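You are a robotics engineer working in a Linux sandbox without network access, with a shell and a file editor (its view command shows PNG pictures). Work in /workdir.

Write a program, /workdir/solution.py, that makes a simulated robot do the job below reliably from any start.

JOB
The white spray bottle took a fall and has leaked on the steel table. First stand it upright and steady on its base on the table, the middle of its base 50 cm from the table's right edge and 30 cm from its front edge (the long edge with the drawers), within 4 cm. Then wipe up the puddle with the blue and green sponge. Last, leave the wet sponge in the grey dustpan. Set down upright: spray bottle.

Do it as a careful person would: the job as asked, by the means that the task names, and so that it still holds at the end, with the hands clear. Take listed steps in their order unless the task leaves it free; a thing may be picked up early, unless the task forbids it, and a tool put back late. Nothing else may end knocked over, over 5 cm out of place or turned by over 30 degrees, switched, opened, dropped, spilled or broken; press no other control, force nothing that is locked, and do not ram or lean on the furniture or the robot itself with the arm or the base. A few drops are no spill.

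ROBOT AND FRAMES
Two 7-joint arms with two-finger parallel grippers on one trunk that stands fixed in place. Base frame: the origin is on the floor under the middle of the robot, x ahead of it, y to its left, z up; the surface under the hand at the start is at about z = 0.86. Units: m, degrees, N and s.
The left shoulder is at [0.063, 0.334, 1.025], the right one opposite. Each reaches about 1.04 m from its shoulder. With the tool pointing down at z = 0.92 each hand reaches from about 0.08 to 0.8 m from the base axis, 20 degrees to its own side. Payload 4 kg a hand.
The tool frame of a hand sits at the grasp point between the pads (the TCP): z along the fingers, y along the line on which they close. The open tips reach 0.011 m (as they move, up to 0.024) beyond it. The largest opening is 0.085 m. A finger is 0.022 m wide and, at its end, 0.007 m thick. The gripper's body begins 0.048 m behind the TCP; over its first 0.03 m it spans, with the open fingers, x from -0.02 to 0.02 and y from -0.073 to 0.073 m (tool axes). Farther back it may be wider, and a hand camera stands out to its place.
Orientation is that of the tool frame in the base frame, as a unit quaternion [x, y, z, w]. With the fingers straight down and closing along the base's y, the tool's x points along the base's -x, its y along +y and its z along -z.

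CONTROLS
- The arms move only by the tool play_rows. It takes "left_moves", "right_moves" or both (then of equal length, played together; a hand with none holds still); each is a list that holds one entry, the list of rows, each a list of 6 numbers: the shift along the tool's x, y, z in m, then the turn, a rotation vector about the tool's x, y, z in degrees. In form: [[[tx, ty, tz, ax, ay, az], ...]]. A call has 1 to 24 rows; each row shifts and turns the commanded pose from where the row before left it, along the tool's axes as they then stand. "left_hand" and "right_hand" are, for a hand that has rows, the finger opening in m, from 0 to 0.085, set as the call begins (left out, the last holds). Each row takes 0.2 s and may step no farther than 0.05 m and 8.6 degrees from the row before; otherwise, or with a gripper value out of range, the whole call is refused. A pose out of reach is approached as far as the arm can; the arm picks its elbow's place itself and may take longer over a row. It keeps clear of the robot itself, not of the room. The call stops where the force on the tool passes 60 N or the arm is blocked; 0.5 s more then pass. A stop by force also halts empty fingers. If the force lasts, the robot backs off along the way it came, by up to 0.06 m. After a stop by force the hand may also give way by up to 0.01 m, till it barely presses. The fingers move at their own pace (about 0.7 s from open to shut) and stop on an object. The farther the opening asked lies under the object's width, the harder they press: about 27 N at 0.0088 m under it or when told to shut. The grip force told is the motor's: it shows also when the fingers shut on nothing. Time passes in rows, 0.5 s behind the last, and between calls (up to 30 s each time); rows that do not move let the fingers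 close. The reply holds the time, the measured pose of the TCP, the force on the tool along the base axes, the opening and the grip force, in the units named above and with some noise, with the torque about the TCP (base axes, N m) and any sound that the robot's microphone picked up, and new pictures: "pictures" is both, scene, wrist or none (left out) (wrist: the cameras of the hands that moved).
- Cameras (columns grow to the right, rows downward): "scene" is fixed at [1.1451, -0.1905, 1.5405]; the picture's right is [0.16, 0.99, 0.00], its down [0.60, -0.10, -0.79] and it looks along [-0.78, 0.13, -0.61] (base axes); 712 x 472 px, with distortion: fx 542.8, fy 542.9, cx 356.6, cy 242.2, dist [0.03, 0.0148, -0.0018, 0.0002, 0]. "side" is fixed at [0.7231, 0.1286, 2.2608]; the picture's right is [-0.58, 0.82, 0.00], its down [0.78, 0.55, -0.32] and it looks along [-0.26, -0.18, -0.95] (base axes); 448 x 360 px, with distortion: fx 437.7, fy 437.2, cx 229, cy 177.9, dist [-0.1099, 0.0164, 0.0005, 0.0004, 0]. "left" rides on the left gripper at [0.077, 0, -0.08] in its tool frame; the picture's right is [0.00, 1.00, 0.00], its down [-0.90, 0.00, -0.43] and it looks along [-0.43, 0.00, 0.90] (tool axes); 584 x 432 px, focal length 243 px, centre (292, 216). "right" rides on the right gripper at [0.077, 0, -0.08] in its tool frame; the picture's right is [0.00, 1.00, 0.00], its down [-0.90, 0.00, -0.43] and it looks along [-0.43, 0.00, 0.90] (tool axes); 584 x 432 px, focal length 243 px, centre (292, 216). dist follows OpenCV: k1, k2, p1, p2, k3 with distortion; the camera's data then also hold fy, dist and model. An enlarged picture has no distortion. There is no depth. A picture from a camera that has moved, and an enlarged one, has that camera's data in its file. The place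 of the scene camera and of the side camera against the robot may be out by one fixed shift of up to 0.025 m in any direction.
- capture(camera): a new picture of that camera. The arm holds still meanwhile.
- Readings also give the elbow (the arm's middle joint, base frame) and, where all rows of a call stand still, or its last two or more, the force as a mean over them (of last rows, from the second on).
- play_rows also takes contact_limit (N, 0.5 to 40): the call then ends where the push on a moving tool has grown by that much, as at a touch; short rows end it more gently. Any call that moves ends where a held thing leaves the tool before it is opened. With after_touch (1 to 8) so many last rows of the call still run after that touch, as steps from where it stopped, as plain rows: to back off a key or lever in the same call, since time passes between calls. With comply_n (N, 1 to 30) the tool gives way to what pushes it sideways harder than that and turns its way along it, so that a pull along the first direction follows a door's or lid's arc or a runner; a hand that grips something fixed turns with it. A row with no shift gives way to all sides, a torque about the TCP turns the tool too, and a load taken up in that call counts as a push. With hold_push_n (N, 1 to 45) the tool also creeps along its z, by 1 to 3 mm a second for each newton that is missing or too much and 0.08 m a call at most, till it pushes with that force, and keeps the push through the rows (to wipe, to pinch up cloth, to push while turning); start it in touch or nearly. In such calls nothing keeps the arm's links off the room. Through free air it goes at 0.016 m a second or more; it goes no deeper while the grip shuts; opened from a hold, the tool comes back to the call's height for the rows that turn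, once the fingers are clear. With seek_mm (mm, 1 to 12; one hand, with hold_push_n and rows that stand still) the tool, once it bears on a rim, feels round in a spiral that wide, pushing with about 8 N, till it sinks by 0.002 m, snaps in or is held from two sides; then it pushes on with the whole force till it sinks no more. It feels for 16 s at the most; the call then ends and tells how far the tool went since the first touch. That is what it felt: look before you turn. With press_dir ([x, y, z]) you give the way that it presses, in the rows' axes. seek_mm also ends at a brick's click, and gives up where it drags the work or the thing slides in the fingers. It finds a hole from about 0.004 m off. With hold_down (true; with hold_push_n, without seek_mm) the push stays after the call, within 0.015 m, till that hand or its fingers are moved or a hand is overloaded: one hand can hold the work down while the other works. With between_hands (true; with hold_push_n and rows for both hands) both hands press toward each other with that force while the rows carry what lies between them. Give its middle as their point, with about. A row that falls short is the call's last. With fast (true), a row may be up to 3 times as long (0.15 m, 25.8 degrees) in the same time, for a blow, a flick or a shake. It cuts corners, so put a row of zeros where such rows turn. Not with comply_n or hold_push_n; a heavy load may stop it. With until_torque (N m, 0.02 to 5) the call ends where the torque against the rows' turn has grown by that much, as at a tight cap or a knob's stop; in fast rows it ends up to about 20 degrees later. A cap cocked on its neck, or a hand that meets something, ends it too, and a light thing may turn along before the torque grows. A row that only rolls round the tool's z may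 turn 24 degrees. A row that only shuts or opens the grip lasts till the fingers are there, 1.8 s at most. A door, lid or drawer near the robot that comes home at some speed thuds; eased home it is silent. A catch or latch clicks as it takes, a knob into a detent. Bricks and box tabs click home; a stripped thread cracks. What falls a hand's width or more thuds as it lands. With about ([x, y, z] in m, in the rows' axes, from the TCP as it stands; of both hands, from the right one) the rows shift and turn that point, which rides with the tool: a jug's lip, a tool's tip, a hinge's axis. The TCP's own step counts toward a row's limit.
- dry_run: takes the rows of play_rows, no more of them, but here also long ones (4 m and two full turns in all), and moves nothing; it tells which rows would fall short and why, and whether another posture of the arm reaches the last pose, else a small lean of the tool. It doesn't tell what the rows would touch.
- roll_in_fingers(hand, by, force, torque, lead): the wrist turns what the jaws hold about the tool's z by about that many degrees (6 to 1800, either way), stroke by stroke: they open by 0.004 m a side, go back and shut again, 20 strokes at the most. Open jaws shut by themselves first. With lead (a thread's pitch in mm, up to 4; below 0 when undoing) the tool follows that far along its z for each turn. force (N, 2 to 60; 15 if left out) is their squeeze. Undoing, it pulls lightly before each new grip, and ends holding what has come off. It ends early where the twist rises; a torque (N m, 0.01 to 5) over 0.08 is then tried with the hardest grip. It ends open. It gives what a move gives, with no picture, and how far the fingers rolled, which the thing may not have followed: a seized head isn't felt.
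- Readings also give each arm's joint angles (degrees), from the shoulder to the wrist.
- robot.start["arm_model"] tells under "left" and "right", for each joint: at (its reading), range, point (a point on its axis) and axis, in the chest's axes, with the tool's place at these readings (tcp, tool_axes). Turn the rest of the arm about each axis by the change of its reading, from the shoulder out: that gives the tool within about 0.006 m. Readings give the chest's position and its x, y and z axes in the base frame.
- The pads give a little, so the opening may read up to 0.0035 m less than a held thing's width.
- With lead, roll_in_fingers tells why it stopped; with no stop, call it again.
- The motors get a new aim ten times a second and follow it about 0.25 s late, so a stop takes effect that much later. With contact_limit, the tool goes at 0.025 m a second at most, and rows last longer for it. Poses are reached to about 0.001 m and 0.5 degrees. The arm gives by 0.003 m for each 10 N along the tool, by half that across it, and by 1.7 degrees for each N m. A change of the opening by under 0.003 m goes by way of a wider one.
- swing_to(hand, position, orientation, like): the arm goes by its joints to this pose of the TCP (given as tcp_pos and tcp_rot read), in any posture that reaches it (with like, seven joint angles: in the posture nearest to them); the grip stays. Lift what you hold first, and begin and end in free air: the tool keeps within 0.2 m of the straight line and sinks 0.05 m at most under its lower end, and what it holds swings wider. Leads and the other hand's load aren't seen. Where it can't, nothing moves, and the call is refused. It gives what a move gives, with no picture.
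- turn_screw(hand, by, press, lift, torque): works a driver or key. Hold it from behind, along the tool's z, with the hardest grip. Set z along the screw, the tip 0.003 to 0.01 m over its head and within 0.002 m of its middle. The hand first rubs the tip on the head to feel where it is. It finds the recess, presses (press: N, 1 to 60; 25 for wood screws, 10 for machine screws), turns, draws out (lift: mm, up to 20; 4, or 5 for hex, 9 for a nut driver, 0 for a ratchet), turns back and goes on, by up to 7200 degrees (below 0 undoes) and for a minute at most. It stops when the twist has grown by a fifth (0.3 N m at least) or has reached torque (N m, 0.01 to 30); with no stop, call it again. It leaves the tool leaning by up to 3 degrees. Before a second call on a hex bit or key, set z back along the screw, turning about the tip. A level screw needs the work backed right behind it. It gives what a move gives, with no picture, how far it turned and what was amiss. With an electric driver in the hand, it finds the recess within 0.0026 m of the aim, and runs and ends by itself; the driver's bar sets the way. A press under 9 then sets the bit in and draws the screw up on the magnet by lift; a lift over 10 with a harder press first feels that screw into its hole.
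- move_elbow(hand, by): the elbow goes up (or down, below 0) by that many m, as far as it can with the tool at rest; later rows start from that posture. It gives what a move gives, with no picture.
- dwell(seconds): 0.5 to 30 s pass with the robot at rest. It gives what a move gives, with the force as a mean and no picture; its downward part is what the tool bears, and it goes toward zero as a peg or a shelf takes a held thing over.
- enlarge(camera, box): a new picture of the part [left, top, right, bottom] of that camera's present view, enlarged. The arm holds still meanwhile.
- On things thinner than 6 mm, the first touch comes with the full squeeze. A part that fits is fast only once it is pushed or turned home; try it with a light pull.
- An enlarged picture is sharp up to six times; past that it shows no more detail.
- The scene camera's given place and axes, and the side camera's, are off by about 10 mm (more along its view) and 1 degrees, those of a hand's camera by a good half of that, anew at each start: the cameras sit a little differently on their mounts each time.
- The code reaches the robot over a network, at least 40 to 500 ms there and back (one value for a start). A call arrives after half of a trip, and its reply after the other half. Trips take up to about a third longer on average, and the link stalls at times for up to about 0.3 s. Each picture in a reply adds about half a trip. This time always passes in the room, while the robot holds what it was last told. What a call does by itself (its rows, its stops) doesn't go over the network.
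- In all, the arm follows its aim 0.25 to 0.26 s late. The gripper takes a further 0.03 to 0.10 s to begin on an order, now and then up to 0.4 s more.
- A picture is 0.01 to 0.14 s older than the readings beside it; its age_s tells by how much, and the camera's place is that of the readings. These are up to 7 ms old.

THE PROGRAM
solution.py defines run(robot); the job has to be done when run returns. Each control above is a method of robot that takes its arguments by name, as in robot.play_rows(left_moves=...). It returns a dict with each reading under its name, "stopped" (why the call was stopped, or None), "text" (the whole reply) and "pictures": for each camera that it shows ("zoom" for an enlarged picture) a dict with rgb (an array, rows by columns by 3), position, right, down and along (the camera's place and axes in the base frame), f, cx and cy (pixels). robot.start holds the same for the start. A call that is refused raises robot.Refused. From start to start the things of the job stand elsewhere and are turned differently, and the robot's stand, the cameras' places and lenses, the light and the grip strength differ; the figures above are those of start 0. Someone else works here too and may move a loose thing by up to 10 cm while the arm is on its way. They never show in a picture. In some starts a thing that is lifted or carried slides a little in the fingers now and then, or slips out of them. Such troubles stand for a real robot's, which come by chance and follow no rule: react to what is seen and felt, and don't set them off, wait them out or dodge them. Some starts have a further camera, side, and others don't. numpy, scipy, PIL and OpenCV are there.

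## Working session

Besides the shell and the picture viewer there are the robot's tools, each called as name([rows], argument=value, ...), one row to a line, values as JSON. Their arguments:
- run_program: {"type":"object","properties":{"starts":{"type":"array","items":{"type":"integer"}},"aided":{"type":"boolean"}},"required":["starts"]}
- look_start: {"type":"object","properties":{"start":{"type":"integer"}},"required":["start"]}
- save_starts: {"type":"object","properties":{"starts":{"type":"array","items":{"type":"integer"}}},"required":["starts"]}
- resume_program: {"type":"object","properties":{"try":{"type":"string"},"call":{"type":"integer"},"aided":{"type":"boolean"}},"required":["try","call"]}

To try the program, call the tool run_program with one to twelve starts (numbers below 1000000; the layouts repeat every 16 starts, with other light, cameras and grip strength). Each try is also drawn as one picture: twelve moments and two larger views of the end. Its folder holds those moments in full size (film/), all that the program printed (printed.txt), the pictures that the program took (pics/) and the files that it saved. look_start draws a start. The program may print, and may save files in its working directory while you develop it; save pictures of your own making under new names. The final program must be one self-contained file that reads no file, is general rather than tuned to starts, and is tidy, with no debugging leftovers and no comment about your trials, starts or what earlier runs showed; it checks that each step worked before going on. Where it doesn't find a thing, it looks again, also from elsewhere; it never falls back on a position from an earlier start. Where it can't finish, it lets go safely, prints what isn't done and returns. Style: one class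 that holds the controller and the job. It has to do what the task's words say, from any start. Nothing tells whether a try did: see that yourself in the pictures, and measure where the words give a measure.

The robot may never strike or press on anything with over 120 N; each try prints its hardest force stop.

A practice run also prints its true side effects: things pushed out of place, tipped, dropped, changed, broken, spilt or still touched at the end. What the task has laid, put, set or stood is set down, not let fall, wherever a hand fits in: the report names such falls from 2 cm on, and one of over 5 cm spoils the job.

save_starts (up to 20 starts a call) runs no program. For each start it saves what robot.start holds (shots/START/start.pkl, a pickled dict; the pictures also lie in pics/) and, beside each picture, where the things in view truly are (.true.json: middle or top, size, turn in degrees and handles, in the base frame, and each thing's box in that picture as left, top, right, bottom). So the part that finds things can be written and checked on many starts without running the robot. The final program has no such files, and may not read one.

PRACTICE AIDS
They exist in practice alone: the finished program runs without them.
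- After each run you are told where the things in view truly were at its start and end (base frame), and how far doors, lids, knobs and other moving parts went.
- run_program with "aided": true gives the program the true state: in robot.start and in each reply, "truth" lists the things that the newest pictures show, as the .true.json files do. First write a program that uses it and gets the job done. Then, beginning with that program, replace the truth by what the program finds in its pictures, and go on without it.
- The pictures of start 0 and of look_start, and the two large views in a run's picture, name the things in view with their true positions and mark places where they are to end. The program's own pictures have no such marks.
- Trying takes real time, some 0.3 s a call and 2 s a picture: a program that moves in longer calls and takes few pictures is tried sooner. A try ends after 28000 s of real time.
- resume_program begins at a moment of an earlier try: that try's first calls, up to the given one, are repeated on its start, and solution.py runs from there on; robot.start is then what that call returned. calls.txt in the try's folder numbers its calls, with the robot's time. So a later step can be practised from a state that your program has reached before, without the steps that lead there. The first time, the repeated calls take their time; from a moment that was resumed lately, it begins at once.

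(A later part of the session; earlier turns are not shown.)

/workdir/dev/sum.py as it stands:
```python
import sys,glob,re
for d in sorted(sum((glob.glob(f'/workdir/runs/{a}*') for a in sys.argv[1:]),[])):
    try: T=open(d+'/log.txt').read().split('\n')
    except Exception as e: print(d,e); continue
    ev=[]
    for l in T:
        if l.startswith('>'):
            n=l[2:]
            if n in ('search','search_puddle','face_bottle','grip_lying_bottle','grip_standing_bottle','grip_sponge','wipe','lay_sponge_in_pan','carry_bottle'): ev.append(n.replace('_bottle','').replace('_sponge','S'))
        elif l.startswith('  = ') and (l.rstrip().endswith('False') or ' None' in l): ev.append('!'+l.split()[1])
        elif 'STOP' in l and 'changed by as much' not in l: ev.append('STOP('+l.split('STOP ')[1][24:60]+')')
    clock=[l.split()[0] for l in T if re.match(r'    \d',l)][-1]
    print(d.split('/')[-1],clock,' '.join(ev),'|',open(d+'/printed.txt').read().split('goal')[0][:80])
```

run_program(starts=[16,3,10,8], aided=true)

```text
start 16: the program ran to its end; ended at 184 s after 99 calls; force stops 0; side effects: none; picture: runs/012_start16/film.png
truly, at the start (base frame, m): spray bottle middle [0.37, 0.132, 0.888], turned -75.0 degrees; buffer table top [0.6, 0.21, 0.86], turned -90.0 degrees; sponge middle [0.349, -0.273, 0.876]; dustpan top [0.563, -0.335, 0.865], turned 88.0 degrees; spray bottle trigger middle [0.273, 0.145, 0.888], turned to -0.0 degrees (shut 0.0, open 20.0); dustpan middle [0.562, -0.373, 0.892], turned 88.0 degrees; tape measure middle [0.581, 0.16, 0.893], turned 1.0 degrees
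truly, at the end (base frame, m): spray bottle middle [0.511, 0.004, 0.995], turned 14.0 degrees; buffer table top [0.6, 0.21, 0.86], turned -90.0 degrees; sponge middle [0.561, -0.334, 0.88]; dustpan top [0.563, -0.335, 0.865], turned 88.0 degrees; spray bottle trigger middle [0.475, -0.005, 1.085], turned to -0.0 degrees (shut 0.0, open 20.0); dustpan middle [0.562, -0.373, 0.892], turned 88.0 degrees; tape measure middle [0.581, 0.16, 0.893], turned 1.0 degrees; small raisin bread box middle [0.59, 0.56, 0.915], turned -84.0 degrees
truly, parts that move: spray bottle trigger turns from 0 (shut) to 20 (open) degrees: -0 at the start, -0 to -0 on the way, -0 at the end; supply drawer slides from 0 (shut) to 360 (open) mm: 0 at the start, 0 to 0 on the way, 0 at the end; kitchen scale tare button slides from 0 (shut) to 2 (open) mm: -0 at the start, -0 to -0 on the way, -0 at the end
goal [0.511 0.002 0.86 ] bottle <standing [0.514 0.001] 104.7 sc 1641.41 {1: -0.0,

start 3: the program ran to its end; ended at 194 s after 97 calls; force stops 0; side effects: none; picture: runs/012_start3/film.png
truly, at the start (base frame, m): spray bottle middle [0.337, 0.274, 0.887], turned -75.0 degrees; buffer table top [0.6, 0.26, 0.86], turned -90.0 degrees; sponge middle [0.327, -0.207, 0.876]; dustpan top [0.581, -0.233, 0.865], turned 83.0 degrees; spray bottle trigger middle [0.241, 0.286, 0.885], turned to -0.0 degrees (shut 0.0, open 20.0); tape measure middle [0.549, 0.3, 0.893], turned 1.0 degrees; dustpan middle [0.576, -0.271, 0.892], turned 83.0 degrees
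truly, at the end (base frame, m): spray bottle middle [0.504, 0.052, 0.995], turned 16.0 degrees; buffer table top [0.6, 0.26, 0.86], turned -90.0 degrees; sponge middle [0.582, -0.23, 0.88]; dustpan top [0.581, -0.233, 0.865], turned 83.0 degrees; spray bottle trigger middle [0.469, 0.042, 1.085], turned to -0.0 degrees (shut 0.0, open 20.0); tape measure middle [0.549, 0.3, 0.893], turned 1.0 degrees; dustpan middle [0.576, -0.271, 0.892], turned 83.0 degrees
truly, parts that move: spray bottle trigger turns from 0 (shut) to 20 (open) degrees: -0 at the start, -0 to -0 on the way, -0 at the end; supply drawer slides from 0 (shut) to 360 (open) mm: 0 at the start, 0 to 0 on the way, 0 at the end; kitchen scale tare button slides from 0 (shut) to 2 (open) mm: -0 at the start, -0 to -0 on the way, -0 at the end; tool drawer slides from 0 (shut) to 360 (open) mm: 0 at the start, 0 to 0 on the way, 0 at the end
goal [0.506 0.053 0.86 ] bottle <standing [0.505 0.053] 103.8 sc 1783.37 {1: -0.01

start 10: the program ran to its end; ended at 240 s after 104 calls; force stops 0; side effects: none; picture: runs/012_start10/film.png
truly, at the start (base frame, m): spray bottle middle [0.47, 0.186, 0.888], turned -75.0 degrees; buffer table top [0.7, 0.21, 0.86], turned -90.0 degrees; sponge middle [0.448, -0.405, 0.876]; dustpan top [0.672, -0.252, 0.865], turned 96.0 degrees; spray bottle trigger middle [0.373, 0.199, 0.888], turned to -0.0 degrees (shut 0.0, open 20.0); dustpan middle [0.676, -0.29, 0.892], turned 96.0 degrees; tape measure middle [0.681, 0.214, 0.893], turned 1.0 degrees
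truly, at the end (base frame, m): spray bottle middle [0.615, 0.0, 0.995], turned 15.0 degrees; buffer table top [0.7, 0.21, 0.86], turned -90.0 degrees; sponge middle [0.677, -0.252, 0.88]; dustpan top [0.672, -0.252, 0.865], turned 96.0 degrees; spray bottle trigger middle [0.579, -0.009, 1.085], turned to -0.0 degrees (shut 0.0, open 20.0); dustpan middle [0.676, -0.29, 0.892], turned 96.0 degrees; tape measure middle [0.681, 0.214, 0.893], turned 1.0 degrees
truly, parts that move: spray bottle trigger turns from 0 (shut) to 20 (open) degrees: -0 at the start, -0 to -0 on the way, -0 at the end; supply drawer slides from 0 (shut) to 360 (open) mm: 0 at the start, 0 to 0 on the way, 0 at the end; tool drawer slides from 0 (shut) to 360 (open) mm: 0 at the start, 0 to 0 on the way, 0 at the end; kitchen scale tare button slides from 0 (shut) to 2 (open) mm: -0 at the start, -0 to -0 on the way, -0 at the end
goal [ 0.615 -0.001  0.86 ] bottle <standing [ 0.618 -0.004] 105.0 sc 1420.57 {1: -0.

start 8: the program ran to its end; ended at 212 s after 100 calls; force stops 0; side effects: none; picture: runs/012_start8/film.png
truly, at the start (base frame, m): spray bottle middle [0.42, 0.211, 0.888], turned -75.0 degrees; buffer table top [0.65, 0.26, 0.86], turned -90.0 degrees; sponge middle [0.369, -0.244, 0.876]; dustpan top [0.64, -0.335, 0.865], turned -94.0 degrees; spray bottle trigger middle [0.323, 0.224, 0.888], turned to -0.0 degrees (shut 0.0, open 20.0); tape measure middle [0.631, 0.239, 0.893], turned 1.0 degrees
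truly, at the end (base frame, m): spray bottle middle [0.565, 0.052, 0.995], turned 16.0 degrees; sponge middle [0.639, -0.335, 0.88]; dustpan top [0.64, -0.335, 0.865], turned -94.0 degrees; spray bottle trigger middle [0.53, 0.042, 1.085], turned to -0.0 degrees (shut 0.0, open 20.0); tape measure middle [0.631, 0.239, 0.893], turned 1.0 degrees; dustpan middle [0.643, -0.297, 0.892], turned -94.0 degrees
truly, parts that move: spray bottle trigger turns from 0 (shut) to 20 (open) degrees: -0 at the start, -0 to -0 on the way, -0 at the end; supply drawer slides from 0 (shut) to 360 (open) mm: 0 at the start, 0 to 0 on the way, 0 at the end; kitchen scale tare button slides from 0 (shut) to 2 (open) mm: -0 at the start, -0 to -0 on the way, -0 at the end
goal [0.563 0.052 0.86 ] bottle <standing [0.566 0.049] 103.8 sc 1698.06 {1: -0.0,
```

```bash
cd /workdir && ls && python3 dev/sum.py 012
```

```text
__pycache__
build.sh
dev
pics
runs
shots
solution.py
start0
viz
012_start10 239.5 grip_lying face grip_standing carry face !find_bottle !face_bottle search !find_bottle face gripS wipe layS_in_pan search face | 
012_start16 183.7 !find_bottle search grip_lying face grip_standing carry STOP(hand): the arm was blocked (hand on ) face gripS wipe layS_in_pan search face | 
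012_start3 193.8 grip_lying face grip_standing carry face gripS wipe layS_in_pan search face | 
012_start8 211.5 !find_pan grip_lying face grip_standing carry face gripS wipe search layS_in_pan search face | 
```

```bash
cd /workdir && cat dev/v_job.py
```

```text
# ---------------------------------------------------------------- the controller and the job

SIDE = {"left": 1.0, "right": -1.0}
CAMERA_PLACE = np.array([0.077, 0.0, -0.08])
SPOT_FROM_CORNER = np.array([0.30, 0.50, 0.0])
TRAVEL_Z = TABLE_Z + 0.13
OVER_BOTTLE_Z = TABLE_Z + 0.335
BOTTLE_WEIGHT = 7.8
NECK_GAP, SPONGE_GAP = 0.046, 0.076
SIDE_TURN, SIDE_PITCH = 105.0, 68.0
HEAD_HEIGHT, HEAD_PITCH = 0.248, -25.0
WIPE_PUSH = 5.0
ATTEMPTS = 8


def pose_at(point, z, yaw, pitch=0.0):
    return np.array([point[0], point[1], z, yaw, pitch], float)


def backed_off(pose, by):
    return pose - (*by * tool_axes(*pose[3:])[:, 2], 0, 0)


def level_distance(a, b):
    return float(np.hypot(a[0] - b[0], a[1] - b[1]))


def seen_from(thing, point):
    """How far a point lies from a thing's place: along the thing's yaw, and to the left of it."""
    return ((point[0], point[1], TABLE_Z) - thing["place"]) @ turn_z(thing["yaw"])[:, :2]


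def standing_at(point, yaw):
    return {"rest": "standing", "place": np.array([point[0], point[1], TABLE_Z]), "yaw": yaw}


class Job:
    """Drives the two arms through the job. A RuntimeError means that it can't go on."""

    def __init__(self, robot):
        self.robot = robot
        self.readings = dict(robot.start)
        chest = np.array(robot.start["chest position"])
        self.shoulder = {hand: chest + robot.start["arm_model"][hand]["point"][1] for hand in SIDE}
        self.yaw = dict.fromkeys(SIDE, 0.0)
        self.shift = {hand: np.zeros(3) for hand in SIDE}
        self.held = dict.fromkeys(SIDE)
        self.corner = self.goal = self.puddle = self.bottle = self.sponge = self.pan = None

    # ------------------------------------------------------------ moving

    def frame(self, hand):
        return (np.array(self.readings[hand + "_tcp_pos"]),
                Rotation.from_quat(self.readings[hand + "_tcp_rot"]).as_matrix())

    def pose(self, hand):
        """The measured pose, its yaw counted on from where the wrist was last."""
        position, axes = self.frame(hand)
        yaw = wrap(np.degrees(np.arctan2(-axes[0, 1], axes[1, 1])), self.yaw[hand] - 180)
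        return pose_at(position, position[2], yaw, np.degrees(np.arctan2(axes[2, 0], -axes[2, 2])))

    def gap(self, hand):
        return self.readings[hand + "_finger_gap"]

    def play(self, hand, rows, gap=None, **options):
        """Plays rows; True if nothing stopped them."""
        if gap is not None:
            options[hand + "_hand"] = gap
        reply = self.robot.play_rows(**{hand + "_moves": [rows]}, **options)
        self.readings.update(reply)
        self.yaw[hand] = self.pose(hand)[3]
        return not reply["stopped"]

    def rows_through(self, hand, poses):
        position, axes = self.frame(hand)
        rows = []
        for pose in poses:
            shift = axes.T @ (pose[:3] - position)
            shift *= min(1.0, 0.049 / max(np.linalg.norm(shift), 1e-9))
            turn = Rotation.from_matrix(axes.T @ tool_axes(*pose[3:])).as_rotvec(degrees=True)
            turn *= min(1.0, 8.5 / max(np.linalg.norm(turn), 1e-9))
            rows.append([*shift.tolist(), *turn.tolist()])
            position = position + axes @ shift
            axes = axes @ Rotation.from_rotvec(turn, degrees=True).as_matrix()
        return rows

    def move(self, hand, *poses, speed=0.2, spin=36.0, **options):
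        """Moves through poses at up to speed (m/s) and spin (degrees/s); True if it got there.

        Moves in free air start and end softly; those that feel or press go at an even pace.
        """
        eased = not options.keys() & {"contact_limit", "hold_push_n"}
        path = np.array([self.pose(hand), *poses])
        legs = np.diff(path, axis=0)
        seconds = np.maximum(np.linalg.norm(legs[:, :3], axis=1) / speed,
                             np.linalg.norm(legs[:, 3:], axis=1) / spin) + 1e-6
        marks = np.concatenate([[0.0], np.cumsum(seconds)])
        count = marks[-1] / 0.2 * (1.5 if eased else 1.0) + 1
        calls = int(np.ceil(count / 24))
        share = np.linspace(0, 1, int(np.ceil(count / calls)) + 1)[1:]
        if eased:
            share = share * share * (3 - 2 * share)
        for call in range(calls):
            times = (call + share) * marks[-1] / calls
            aims = np.column_stack([np.interp(times, marks, column) for column in path.T])
            played = self.play(hand, self.rows_through(hand, aims), **options)
            error = self.pose(hand) - aims[-1]
            if not played or np.linalg.norm(error[:3]) > 0.015 or np.linalg.norm(error[3:]) > 5:
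                return False
        return True

    def set_gap(self, hand, gap):
        return self.play(hand, [[0.0] * 6] * 3, gap=gap)

    def rise(self, hand, by):
        return self.move(hand, self.pose(hand) + (0, 0, by, 0, 0), speed=0.08)

    def feel_toward(self, hand, pose, force):
        """Moves gently to a pose; False if the hand meets something on the way."""
        return self.move(hand, pose, speed=0.025, contact_limit=force)

    def set_down(self, hand, force):
        """Lowers the hand till what it holds bears on something; True if it does."""
        pose = self.pose(hand)
        return not self.feel_toward(hand, pose_at(pose, TABLE_Z + 0.022, *pose[3:]), force)

    def let_go(self, hand):
        """Opens the fingers and draws them back, level if they point sideways."""
        pose = self.pose(hand)
        self.set_gap(hand, SPONGE_GAP if self.held[hand] == "sponge" or pose[4] < -15 else NECK_GAP)
        self.held[hand] = None
        away = pose + (*0.1 * heading(pose[3]), 0, 0) if pose[4] > 45 else backed_off(pose, 0.1)
        self.move(hand, away, speed=0.08)

    def wrist_yaw(self, hand, point, yaw):
        """The same direction as yaw, counted so that the last joint can turn to it there."""
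        ahead, aside = point[:2] - self.shoulder[hand][:2]
        side = SIDE[hand]
        return side * wrap(side * yaw, side * np.degrees(np.arctan2(aside, ahead)) - 22)

    def travel(self, hand, pose, **options):
        """Goes to a pose above the clutter, and over the bottle where that may be in the way."""
        start = self.pose(hand)
        height = TRAVEL_Z
        if self.bottle is None:
            height = OVER_BOTTLE_Z
        elif self.bottle["rest"] == "standing":
            way = np.linspace(start, pose, 30)
            near = np.linalg.norm(way[:, :2] - self.bottle["place"][:2], axis=1) < 0.16
            if (near & (way[:, 2] < OVER_BOTTLE_Z - 0.02)).any():
                height = OVER_BOTTLE_Z
        via = [pose_at(end, height, end[3], min(end[4], 30.0))
               for end in (start, pose) if end[2] < height - 0.02]
        return self.move(hand, *via, pose, **options)

    def park(self, hand):
        self.travel(hand, pose_at((0.36, 0.32 * SIDE[hand]), TABLE_Z + 0.32, 15 * SIDE[hand]))

    # ------------------------------------------------------------ looking

    def look(self, camera):
        """A new view, with what the camera's own gripper covers marked as hidden."""
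        picture = self.robot.capture(camera=camera)["pictures"][camera]
        if camera not in SIDE:
            return make_view(picture)
        position, axes = self.frame(camera)
        view = make_view(picture, axes @ self.shift[camera])
        bodies = gripper_blocks(self.gap(camera))
        if self.held[camera] == "sponge":
            bodies.append(block((-0.052, 0.052), (-0.036, 0.036), (-0.005, 0.042)))
        for body in bodies:
            hide(view, body @ axes.T + position)
        return view

    def look_past_bottle(self, hand):
        view = self.look(hand)
        axes, origin = place_model(BOTTLE, self.bottle["rest"],
                                   (*self.bottle["place"][:2], self.bottle["yaw"]))
        hide(view, block((-0.06, 0.065), (-0.035, 0.035), (0, 0.275)) @ axes.T + origin)
        return view

    def on_table(self, point):
        """Whether a point lies over the part of the table that the arms work on."""
        deep, along = seen_from(self.corner, point)
        return -0.12 < deep < 0.7 and -0.06 < along < 1.15

    def go_to_see(self, hand, point, turn, pitch):
        """Brings the hand's camera high over a point, which is to show clear of fingers and load."""
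        yaw, offset = SIDE[hand] * turn, tool_axes(SIDE[hand] * turn, pitch) @ CAMERA_PLACE
        lead = 0.42 * np.tan(np.radians((0 if self.held[hand] else 18) - pitch))
        x, y = point[:2] - (lead * heading(yaw) + offset)[:2]
        self.travel(hand, pose_at((np.clip(x, 0.27, 0.6), y), OVER_BOTTLE_Z, yaw, pitch))

    def search(self, hand, finder, name, last=None):
        """Looks for a thing where it was last, where the fixed camera shows it, then all over."""
        look = self.look if finder is find_bottle else self.look_past_bottle

        def places():
            if last is not None:
                yield last["place"]
            rough = finder([self.look("scene")], self.on_table)
            if rough is not None:
                yield rough["place"]
            for x, y in itertools.product((0.4, 0.62), (0.3, 0.1, -0.1)):
                yield np.array([x, SIDE[hand] * y])

        for point in places():
            for turn, pitch in ((10, -10), (55, -20)):
                self.go_to_see(hand, point, turn, pitch)
                fit = finder([look(hand)], self.on_table)
                if fit is not None:
                    return fit
        raise RuntimeError(f"the {name} is nowhere to be seen")

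    def calibrate(self, hand):
        """Finds where the hand's camera really sits, from its open fingers over the steel."""
        side, shots = SIDE[hand], []
        for x, y, turn, pitch in ((0.38, 0.2, 5, 0), (0.42, 0.25, 10, 10), (0.40, 0.24, 25, -5)):
            self.move(hand, pose_at((x, side * y), TABLE_Z + 0.3, side * turn, pitch), gap=OPEN)
            shots.append((self.look(hand), *self.frame(hand)))
        self.shift[hand], contrast = camera_shift(shots)
        if contrast < 0.15:
            raise RuntimeError(f"the {hand} camera doesn't show its fingers")

    def survey(self):
        """Finds the table's corner and with it the bottle's spot; notes where the rest lies.

        The edges count only as seen from above the table, where its sides don't show.
        """
        for hand in SIDE:
            self.calibrate(hand)
        views = []
        for x, y, pitch in ((0.44, -0.25, 12), (0.46, -0.13, 16), (0.36, -0.33, 10),
                            (0.55, -0.35, 8)):
            self.move("right", pose_at((x, y), TABLE_Z + 0.29, -8, pitch))
            views.append(self.look("right"))
            corner = self.corner or find_corner(views[-1:])
            if corner and min(seen_from(corner, views[-1]["position"])) > 0.01:
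                self.corner = corner
            if self.corner and len(views) > 1:
                break
        else:
            raise RuntimeError("the table's edges can't be made out")
        self.goal = self.corner["place"] + turn_z(self.corner["yaw"]) @ SPOT_FROM_CORNER
        self.puddle = find_puddle(views, (0.55, 0), 0.55, self.on_table)
        self.sponge = find_sponge(views, self.on_table)
        self.pan = find_pan(views, self.on_table)
        self.bottle = find_bottle([self.look("left")], self.on_table)
        self.park("right")

    # ------------------------------------------------------------ the bottle

    def stand_bottle(self):
        """Rears the bottle up where it lies and carries it over; ends once it is seen on its spot."""
        hand = "left"
        for _ in range(2 * ATTEMPTS):
            self.bottle = self.bottle or self.search(hand, find_bottle, "spray bottle")
            place = self.bottle["place"]
            suits_left = place[1] > 0 or level_distance(place, self.shoulder["left"]) < 0.66
            if suits_left != (hand == "left"):
                self.park(hand)
                hand = "left" if suits_left else "right"
            if self.bottle["rest"] != "standing":
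                if self.grip_lying_bottle(hand):
                    self.raise_bottle(hand)
            elif self.face_bottle(hand):
                if level_distance(self.bottle["place"], self.goal) < 0.02:
                    self.park(hand)
                    return
                if self.grip_standing_bottle(hand):
                    self.carry_bottle(hand)
            if self.held[hand]:
                self.let_go(hand)
                self.bottle = self.bottle or find_bottle([self.look(hand)], self.on_table)
        raise RuntimeError("the spray bottle won't stand on its spot")

    def holds_bottle(self, hand):
        return self.held[hand] == "bottle" and 0.018 < self.gap(hand) < 0.04

    def bears_bottle(self, hand):
        load = -self.readings[hand + "_wrist_force"][2]
        return self.holds_bottle(hand) and load > 0.7 * BOTTLE_WEIGHT

    def bottle_has_stayed(self, hand, within):
        """Whether the bottle, seen from close by, is still in its place; notes that more exactly."""
        seed = (self.bottle["rest"], *self.bottle["place"][:2], self.bottle["yaw"])
        fit = fit_model(BOTTLE, [self.look(hand)], [seed], turn=False)[0]
        stayed = fit["match"][GREEN] > 0.2 and level_distance(fit["place"], seed[1:]) < within
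        if stayed:
            self.bottle = fit
        return stayed

    def close_on_bottle(self, hand, grip, gap):
        """Feels its way in to a grip and shuts the fingers, unless the bottle has been moved."""
        if not (self.move(hand, backed_off(grip, 0.055), speed=0.1, gap=gap)
                and self.bottle_has_stayed(hand, 0.007)):
            return False
        self.held[hand] = "bottle"
        return (self.feel_toward(hand, grip, 4) and self.bottle_has_stayed(hand, 0.007)
                and self.set_gap(hand, 0.0) and self.holds_bottle(hand))

    def grip_lying_bottle(self, hand):
        """Takes the bottle by its neck from above, the camera over its head."""
        neck = self.bottle["place"]
        yaw = self.wrist_yaw(hand, neck, self.bottle["yaw"])
        self.travel(hand, pose_at(neck, TRAVEL_Z, yaw), gap=OPEN)
        self.bottle = find_bottle([self.look(hand)], self.on_table)
        if self.bottle is None or self.bottle["rest"] == "standing":
            return False
        turned = wrap(self.bottle["yaw"] - yaw, -180)
        if level_distance(self.bottle["place"], neck) > 0.012 or abs(turned) > 6:
            return False
        grip = pose_at(self.bottle["place"], TABLE_Z + BOTTLE_HALF_THICK, yaw + turned)
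        return self.close_on_bottle(hand, grip, NECK_GAP)

    def raise_bottle(self, hand):
        """Rears the bottle up on the edge of its base, which bears half of its weight.

        The neck swivels between the pads. Lifting it straight up first draws the base clear of
        what lies behind it; the neck then circles the base till the hand comes from its own side.
        """
        start = self.pose(hand)
        self.bottle = None

        def neck_from_edge(rise, yaw):
            c, s, _ = heading(rise)
            return ((BOTTLE_HALF_THICK * s - NECK_HEIGHT * c) * heading(yaw)
                    + (NECK_HEIGHT * s + BOTTLE_HALF_THICK * c) * UP)

        def pitch_at(rise):
            return np.interp(rise, (0, 15, 45, 90), (0, 0, 18, SIDE_PITCH))

        lift = [pose_at(start, TABLE_Z + neck_from_edge(rise, 0)[2], start[3], pitch_at(rise))
                for rise in (15, 30, 45)]
        middle = lift[-1][:3] - neck_from_edge(45, start[3]) + 0.02 * heading(start[3])
        arc = []
        for share in np.linspace(0, 1, 13)[1:]:
            yaw = start[3] + (SIDE[hand] * SIDE_TURN - start[3]) * min(1.0, 1.3 * share)
            rise = 45 + 45 * share ** 1.5
            neck = middle - 0.02 * heading(yaw) + neck_from_edge(rise, yaw) + 0.002 * share * UP
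            arc.append(pose_at(neck, neck[2], yaw, pitch_at(rise)))
        if (self.move(hand, *lift, speed=0.06) and self.holds_bottle(hand)
                and self.move(hand, *arc, speed=0.07, spin=25) and self.hang_bottle(hand)
                and self.set_down(hand, 5) and self.holds_bottle(hand)):
            self.bottle = standing_at(arc[-1], arc[-1][3])

    def hang_bottle(self, hand):
        """Lifts the upright bottle just clear of the table, however far it has slid."""
        for _ in range(8):
            was_clear = self.bears_bottle(hand)
            if not (self.holds_bottle(hand) and self.rise(hand, 0.007)):
                return False
            if was_clear:
                break
        return self.bears_bottle(hand)

    def face_bottle(self, hand):
        """Measures the standing bottle from a flat side; True if it is about where it should be."""
        last = self.bottle
        usual = SIDE[hand] * (SIDE_TURN + 15)
        yaw = np.clip(wrap(last["yaw"], usual - 90, 180), usual - 45, usual + 45)
        pose = pose_at(last["place"] + 0.175 * heading(yaw), TABLE_Z + 0.22, yaw, SIDE_PITCH)
        is_beside = self.pose(hand)[4] > 45 and level_distance(self.pose(hand), pose) < 0.1
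        (self.move if is_beside else self.travel)(hand, pose, gap=OPEN)
        self.bottle = find_bottle([self.look(hand)], self.on_table)
        return (self.bottle is not None and self.bottle["rest"] == "standing"
                and level_distance(self.bottle["place"], last["place"]) < 0.03)

    def grip_standing_bottle(self, hand):
        """Takes the bottle by the flat sides of its head from above, clear of the trigger."""
        yaw = min((self.wrist_yaw(hand, self.bottle["place"], self.bottle["yaw"] + turn)
                   for turn in (-90, 90)), key=abs)

        def grip():
            return pose_at(self.bottle["place"], TABLE_Z + HEAD_HEIGHT, yaw, HEAD_PITCH)

        return (self.travel(hand, backed_off(grip(), 0.095)) and self.bottle_has_stayed(hand, 0.012)
                and self.close_on_bottle(hand, grip(), 0.06))

    def carry_bottle(self, hand):
        """Carries the bottle low over the table, leg by leg, to its spot and stands it there."""
        is_clear = False
        for _ in range(int(level_distance(self.pose(hand), self.goal) / 0.08) + 5):
            if not (is_clear or self.hang_bottle(hand)):
                break
            pose = self.pose(hand)
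            way = pose_at(self.goal, pose[2], 15 * SIDE[hand], HEAD_PITCH) - pose
            if np.hypot(*way[:2]) < 0.003:
                break
            leg = way / np.ceil(np.hypot(*way[:2]) / 0.08)
            is_clear = self.feel_toward(hand, pose + leg, 3) and self.bears_bottle(hand)
        if self.bears_bottle(hand):
            self.set_down(hand, 5)
        self.bottle = standing_at(self.pose(hand), self.pose(hand)[3] + 90)

    # ------------------------------------------------------------ the sponge

    def holds_sponge(self):
        return self.held["right"] == "sponge" and self.readings["right_gripper_force"] > 2.5

    def sponge_section(self):
        """The sponge's width and height as it lay when it was last seen."""
        return SPONGE_SIZE[[2, 1]] if self.sponge["rest"] == "on edge" else SPONGE_SIZE[1:]

    def take_sponge(self):
        """Ends with the sponge in the right hand, taking it up again if it has slipped out."""
        for _ in range(ATTEMPTS):
            if self.holds_sponge():
                return
            if self.held["right"]:
                self.let_go("right")
            self.sponge = (find_sponge([self.look_past_bottle("right")], self.on_table)
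                           or self.search("right", find_sponge, "sponge", self.sponge))
            self.grip_sponge()
        if not self.holds_sponge():
            raise RuntimeError("the sponge won't stay in the fingers")

    def grip_sponge(self):
        """Takes the sponge across its narrow side, the camera away from the bottle."""
        place = self.sponge["place"]

        def awkwardness(yaw):
            room = level_distance(place - 0.09 * heading(yaw), self.bottle["place"])
            return abs(yaw + 60) + 1000 * (room < 0.12)

        yaw = min((self.wrist_yaw("right", place, self.sponge["yaw"] + flip) for flip in (0, 180)),
                  key=awkwardness)
        width, height = self.sponge_section()
        for go, z in ((self.travel, TRAVEL_Z), (self.move, TABLE_Z + height + 0.045)):
            if not go("right", pose_at(place, z, yaw), gap=SPONGE_GAP):
                return
            found = find_sponge([self.look_past_bottle("right")], self.on_table)
            if found is None:
                return
            self.sponge, turned = found, wrap(found["yaw"] - yaw, -90, 180)
            if level_distance(found["place"], place) > 0.012 or abs(turned) > 8:
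                return
            place, yaw = found["place"], yaw + turned
        if self.feel_toward("right", pose_at(place, TABLE_Z + height - 0.004, yaw), 4):
            self.set_gap("right", 0.6 * width)
            self.held["right"] = "sponge"
        self.rise("right", 0.03)

    # ------------------------------------------------------------ the puddle

    def search_puddle(self):
        for x, y in itertools.product((0.38, 0.58), (-0.15, 0.05, -0.33, 0.25)):
            hand, views = "right" if y < 0 else "left", []
            for pitch in (5, -25):
                self.go_to_see(hand, np.array([x, y]), 10, pitch)
                views.append(self.look_past_bottle(hand))
            self.park(hand)
            puddle = find_puddle(views, (x, y), 0.3, self.on_table)
            if puddle is not None:
                return puddle
        raise RuntimeError("the puddle is nowhere to be seen")

    def wipe_puddle(self):
        """Wipes till the table is seen to be dry."""
        if self.puddle is None:
            self.puddle = self.search_puddle()
        wet = self.puddle
        for _ in range(ATTEMPTS):
            self.take_sponge()
            if self.wipe(wet):
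                wet = self.wet_points()
                if len(wet) < 25:
                    return
        raise RuntimeError("the table stays wet")

    def wipe(self, wet):
        """Draws the sponge to and fro over the wet points, twice; True if it got through."""
        yaw = self.corner["yaw"]
        local = wet @ turn_z(yaw)
        low, high = local.min(0), local.max(0)
        inset = min(0.02, (high[0] - low[0]) / 2)
        lanes = np.linspace(low[0] + inset, high[0] - inset,
                            int(np.ceil((high[0] - low[0] - 2 * inset) / 0.03)) + 1)
        ends, path = [low[1] - 0.025, high[1] + 0.025], []
        for lane in (*lanes, *lanes[::-1]):
            path += [turn_z(yaw) @ (lane, end, 0) for end in ends]
            ends.reverse()

        def draw_to(point):
            aim = pose_at(point, self.pose("right")[2], yaw)
            return self.move("right", aim, speed=0.05, hold_push_n=WIPE_PUSH) and self.holds_sponge()

        over = pose_at(path[0], TABLE_Z + self.sponge_section()[1] + 0.035, yaw)
        done = (self.travel("right", over) and self.holds_sponge() and self.set_down("right", 3)
                and self.holds_sponge() and all(map(draw_to, path[1:])))
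        self.rise("right", 0.03)
        return done

    def wet_points(self):
        """The points of the table, where the puddle was, that still show its colour.

        Two views have to agree, since the steel mirrors other things.
        """
        middle = self.puddle.mean(0)
        grid = level_grid(middle, 0.13, 0.002, TABLE_Z)
        stains = []
        for ahead, aside in ((0.06, -0.01), (0.04, -0.11)):
            self.travel("right", pose_at(middle + (ahead, aside, 0), TABLE_Z + 0.15, 0))
            stain, seen = stain_map(self.look_past_bottle("right"), grid)
            stains.append(np.where(seen, ndimage.gaussian_filter(stain, 1.5), np.inf))
        stain = np.min(stains, 0)
        near = np.linalg.norm(grid - middle, axis=2) < np.ptp(self.puddle, axis=0).max() / 2 + 0.05
        return grid[near & np.isfinite(stain) & (stain > 0.05)]

    # ------------------------------------------------------------ the dustpan

    def stow_sponge(self):
        for _ in range(ATTEMPTS):
            self.take_sponge()
            self.pan = self.pan or self.search("right", find_pan, "dustpan")
            if self.lay_sponge_in_pan() and self.sponge_is_in_pan():
                self.park("right")
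                return
        raise RuntimeError("the sponge won't stay in the dustpan")

    def lay_sponge_in_pan(self):
        """Lays the sponge on the pan's floor, unless the pan has been moved or the sponge lost."""
        place = self.pan["place"]
        yaw = wrap(self.pan["yaw"] + 90, -165, 180) - 10
        self.travel("right", pose_at(place, TABLE_Z + 0.19, yaw))
        self.pan = find_pan([self.look_past_bottle("right")], self.on_table, self.pan)
        if self.pan is None or level_distance(self.pan["place"], place) > 0.03:
            return False
        over = pose_at(self.pan["place"], TABLE_Z + 0.115, yaw)
        if not (self.holds_sponge() and self.move("right", over, speed=0.1)
                and self.set_down("right", 3) and self.holds_sponge()
                and self.pose("right")[2] < TABLE_Z + self.sponge_section()[1] + 0.03):
            return False
        self.let_go("right")
        return True

    def sponge_is_in_pan(self):
        self.pan = self.search("right", find_pan, "dustpan", self.pan)
        found = find_sponge([self.look_past_bottle("right")], self.on_table)
        if found is None:
            return False
        self.sponge, (deep, across) = found, seen_from(self.pan, found["place"])
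        return PAN_BACK + 0.03 < deep < PAN_LIP - 0.035 and abs(across) < PAN_HALF_WIDTH - 0.035

    # ------------------------------------------------------------ the whole job

    def withdraw(self, hand):
        """Puts down what the hand still holds, the sponge where it lay, and moves clear."""
        if self.held[hand] == "sponge" and self.holds_sponge():
            self.travel(hand, pose_at(self.sponge["place"], TRAVEL_Z, self.pose(hand)[3]))
            self.set_down(hand, 3)
        elif self.bears_bottle(hand):
            self.set_down(hand, 5)
        if self.held[hand]:
            self.let_go(hand)
        self.park(hand)

    def run(self):
        steps = [("find the table's edges", self.survey),
                 ("stand the spray bottle on its spot", self.stand_bottle),
                 ("wipe up the puddle", self.wipe_puddle),
                 ("leave the sponge in the dustpan", self.stow_sponge),
                 ("see that the bottle still stands on its spot", self.stand_bottle)]
        for index, (_, step) in enumerate(steps):
            try:
                step()
            except (RuntimeError, self.robot.Refused) as trouble:
                print(f"Stopped: {trouble}. Not done:", "; ".join(name for name, _ in steps[index:]))
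                for hand in SIDE:
                    with contextlib.suppress(self.robot.Refused):
                        self.withdraw(hand)
                return


def run(robot):
    Job(robot).run()
```

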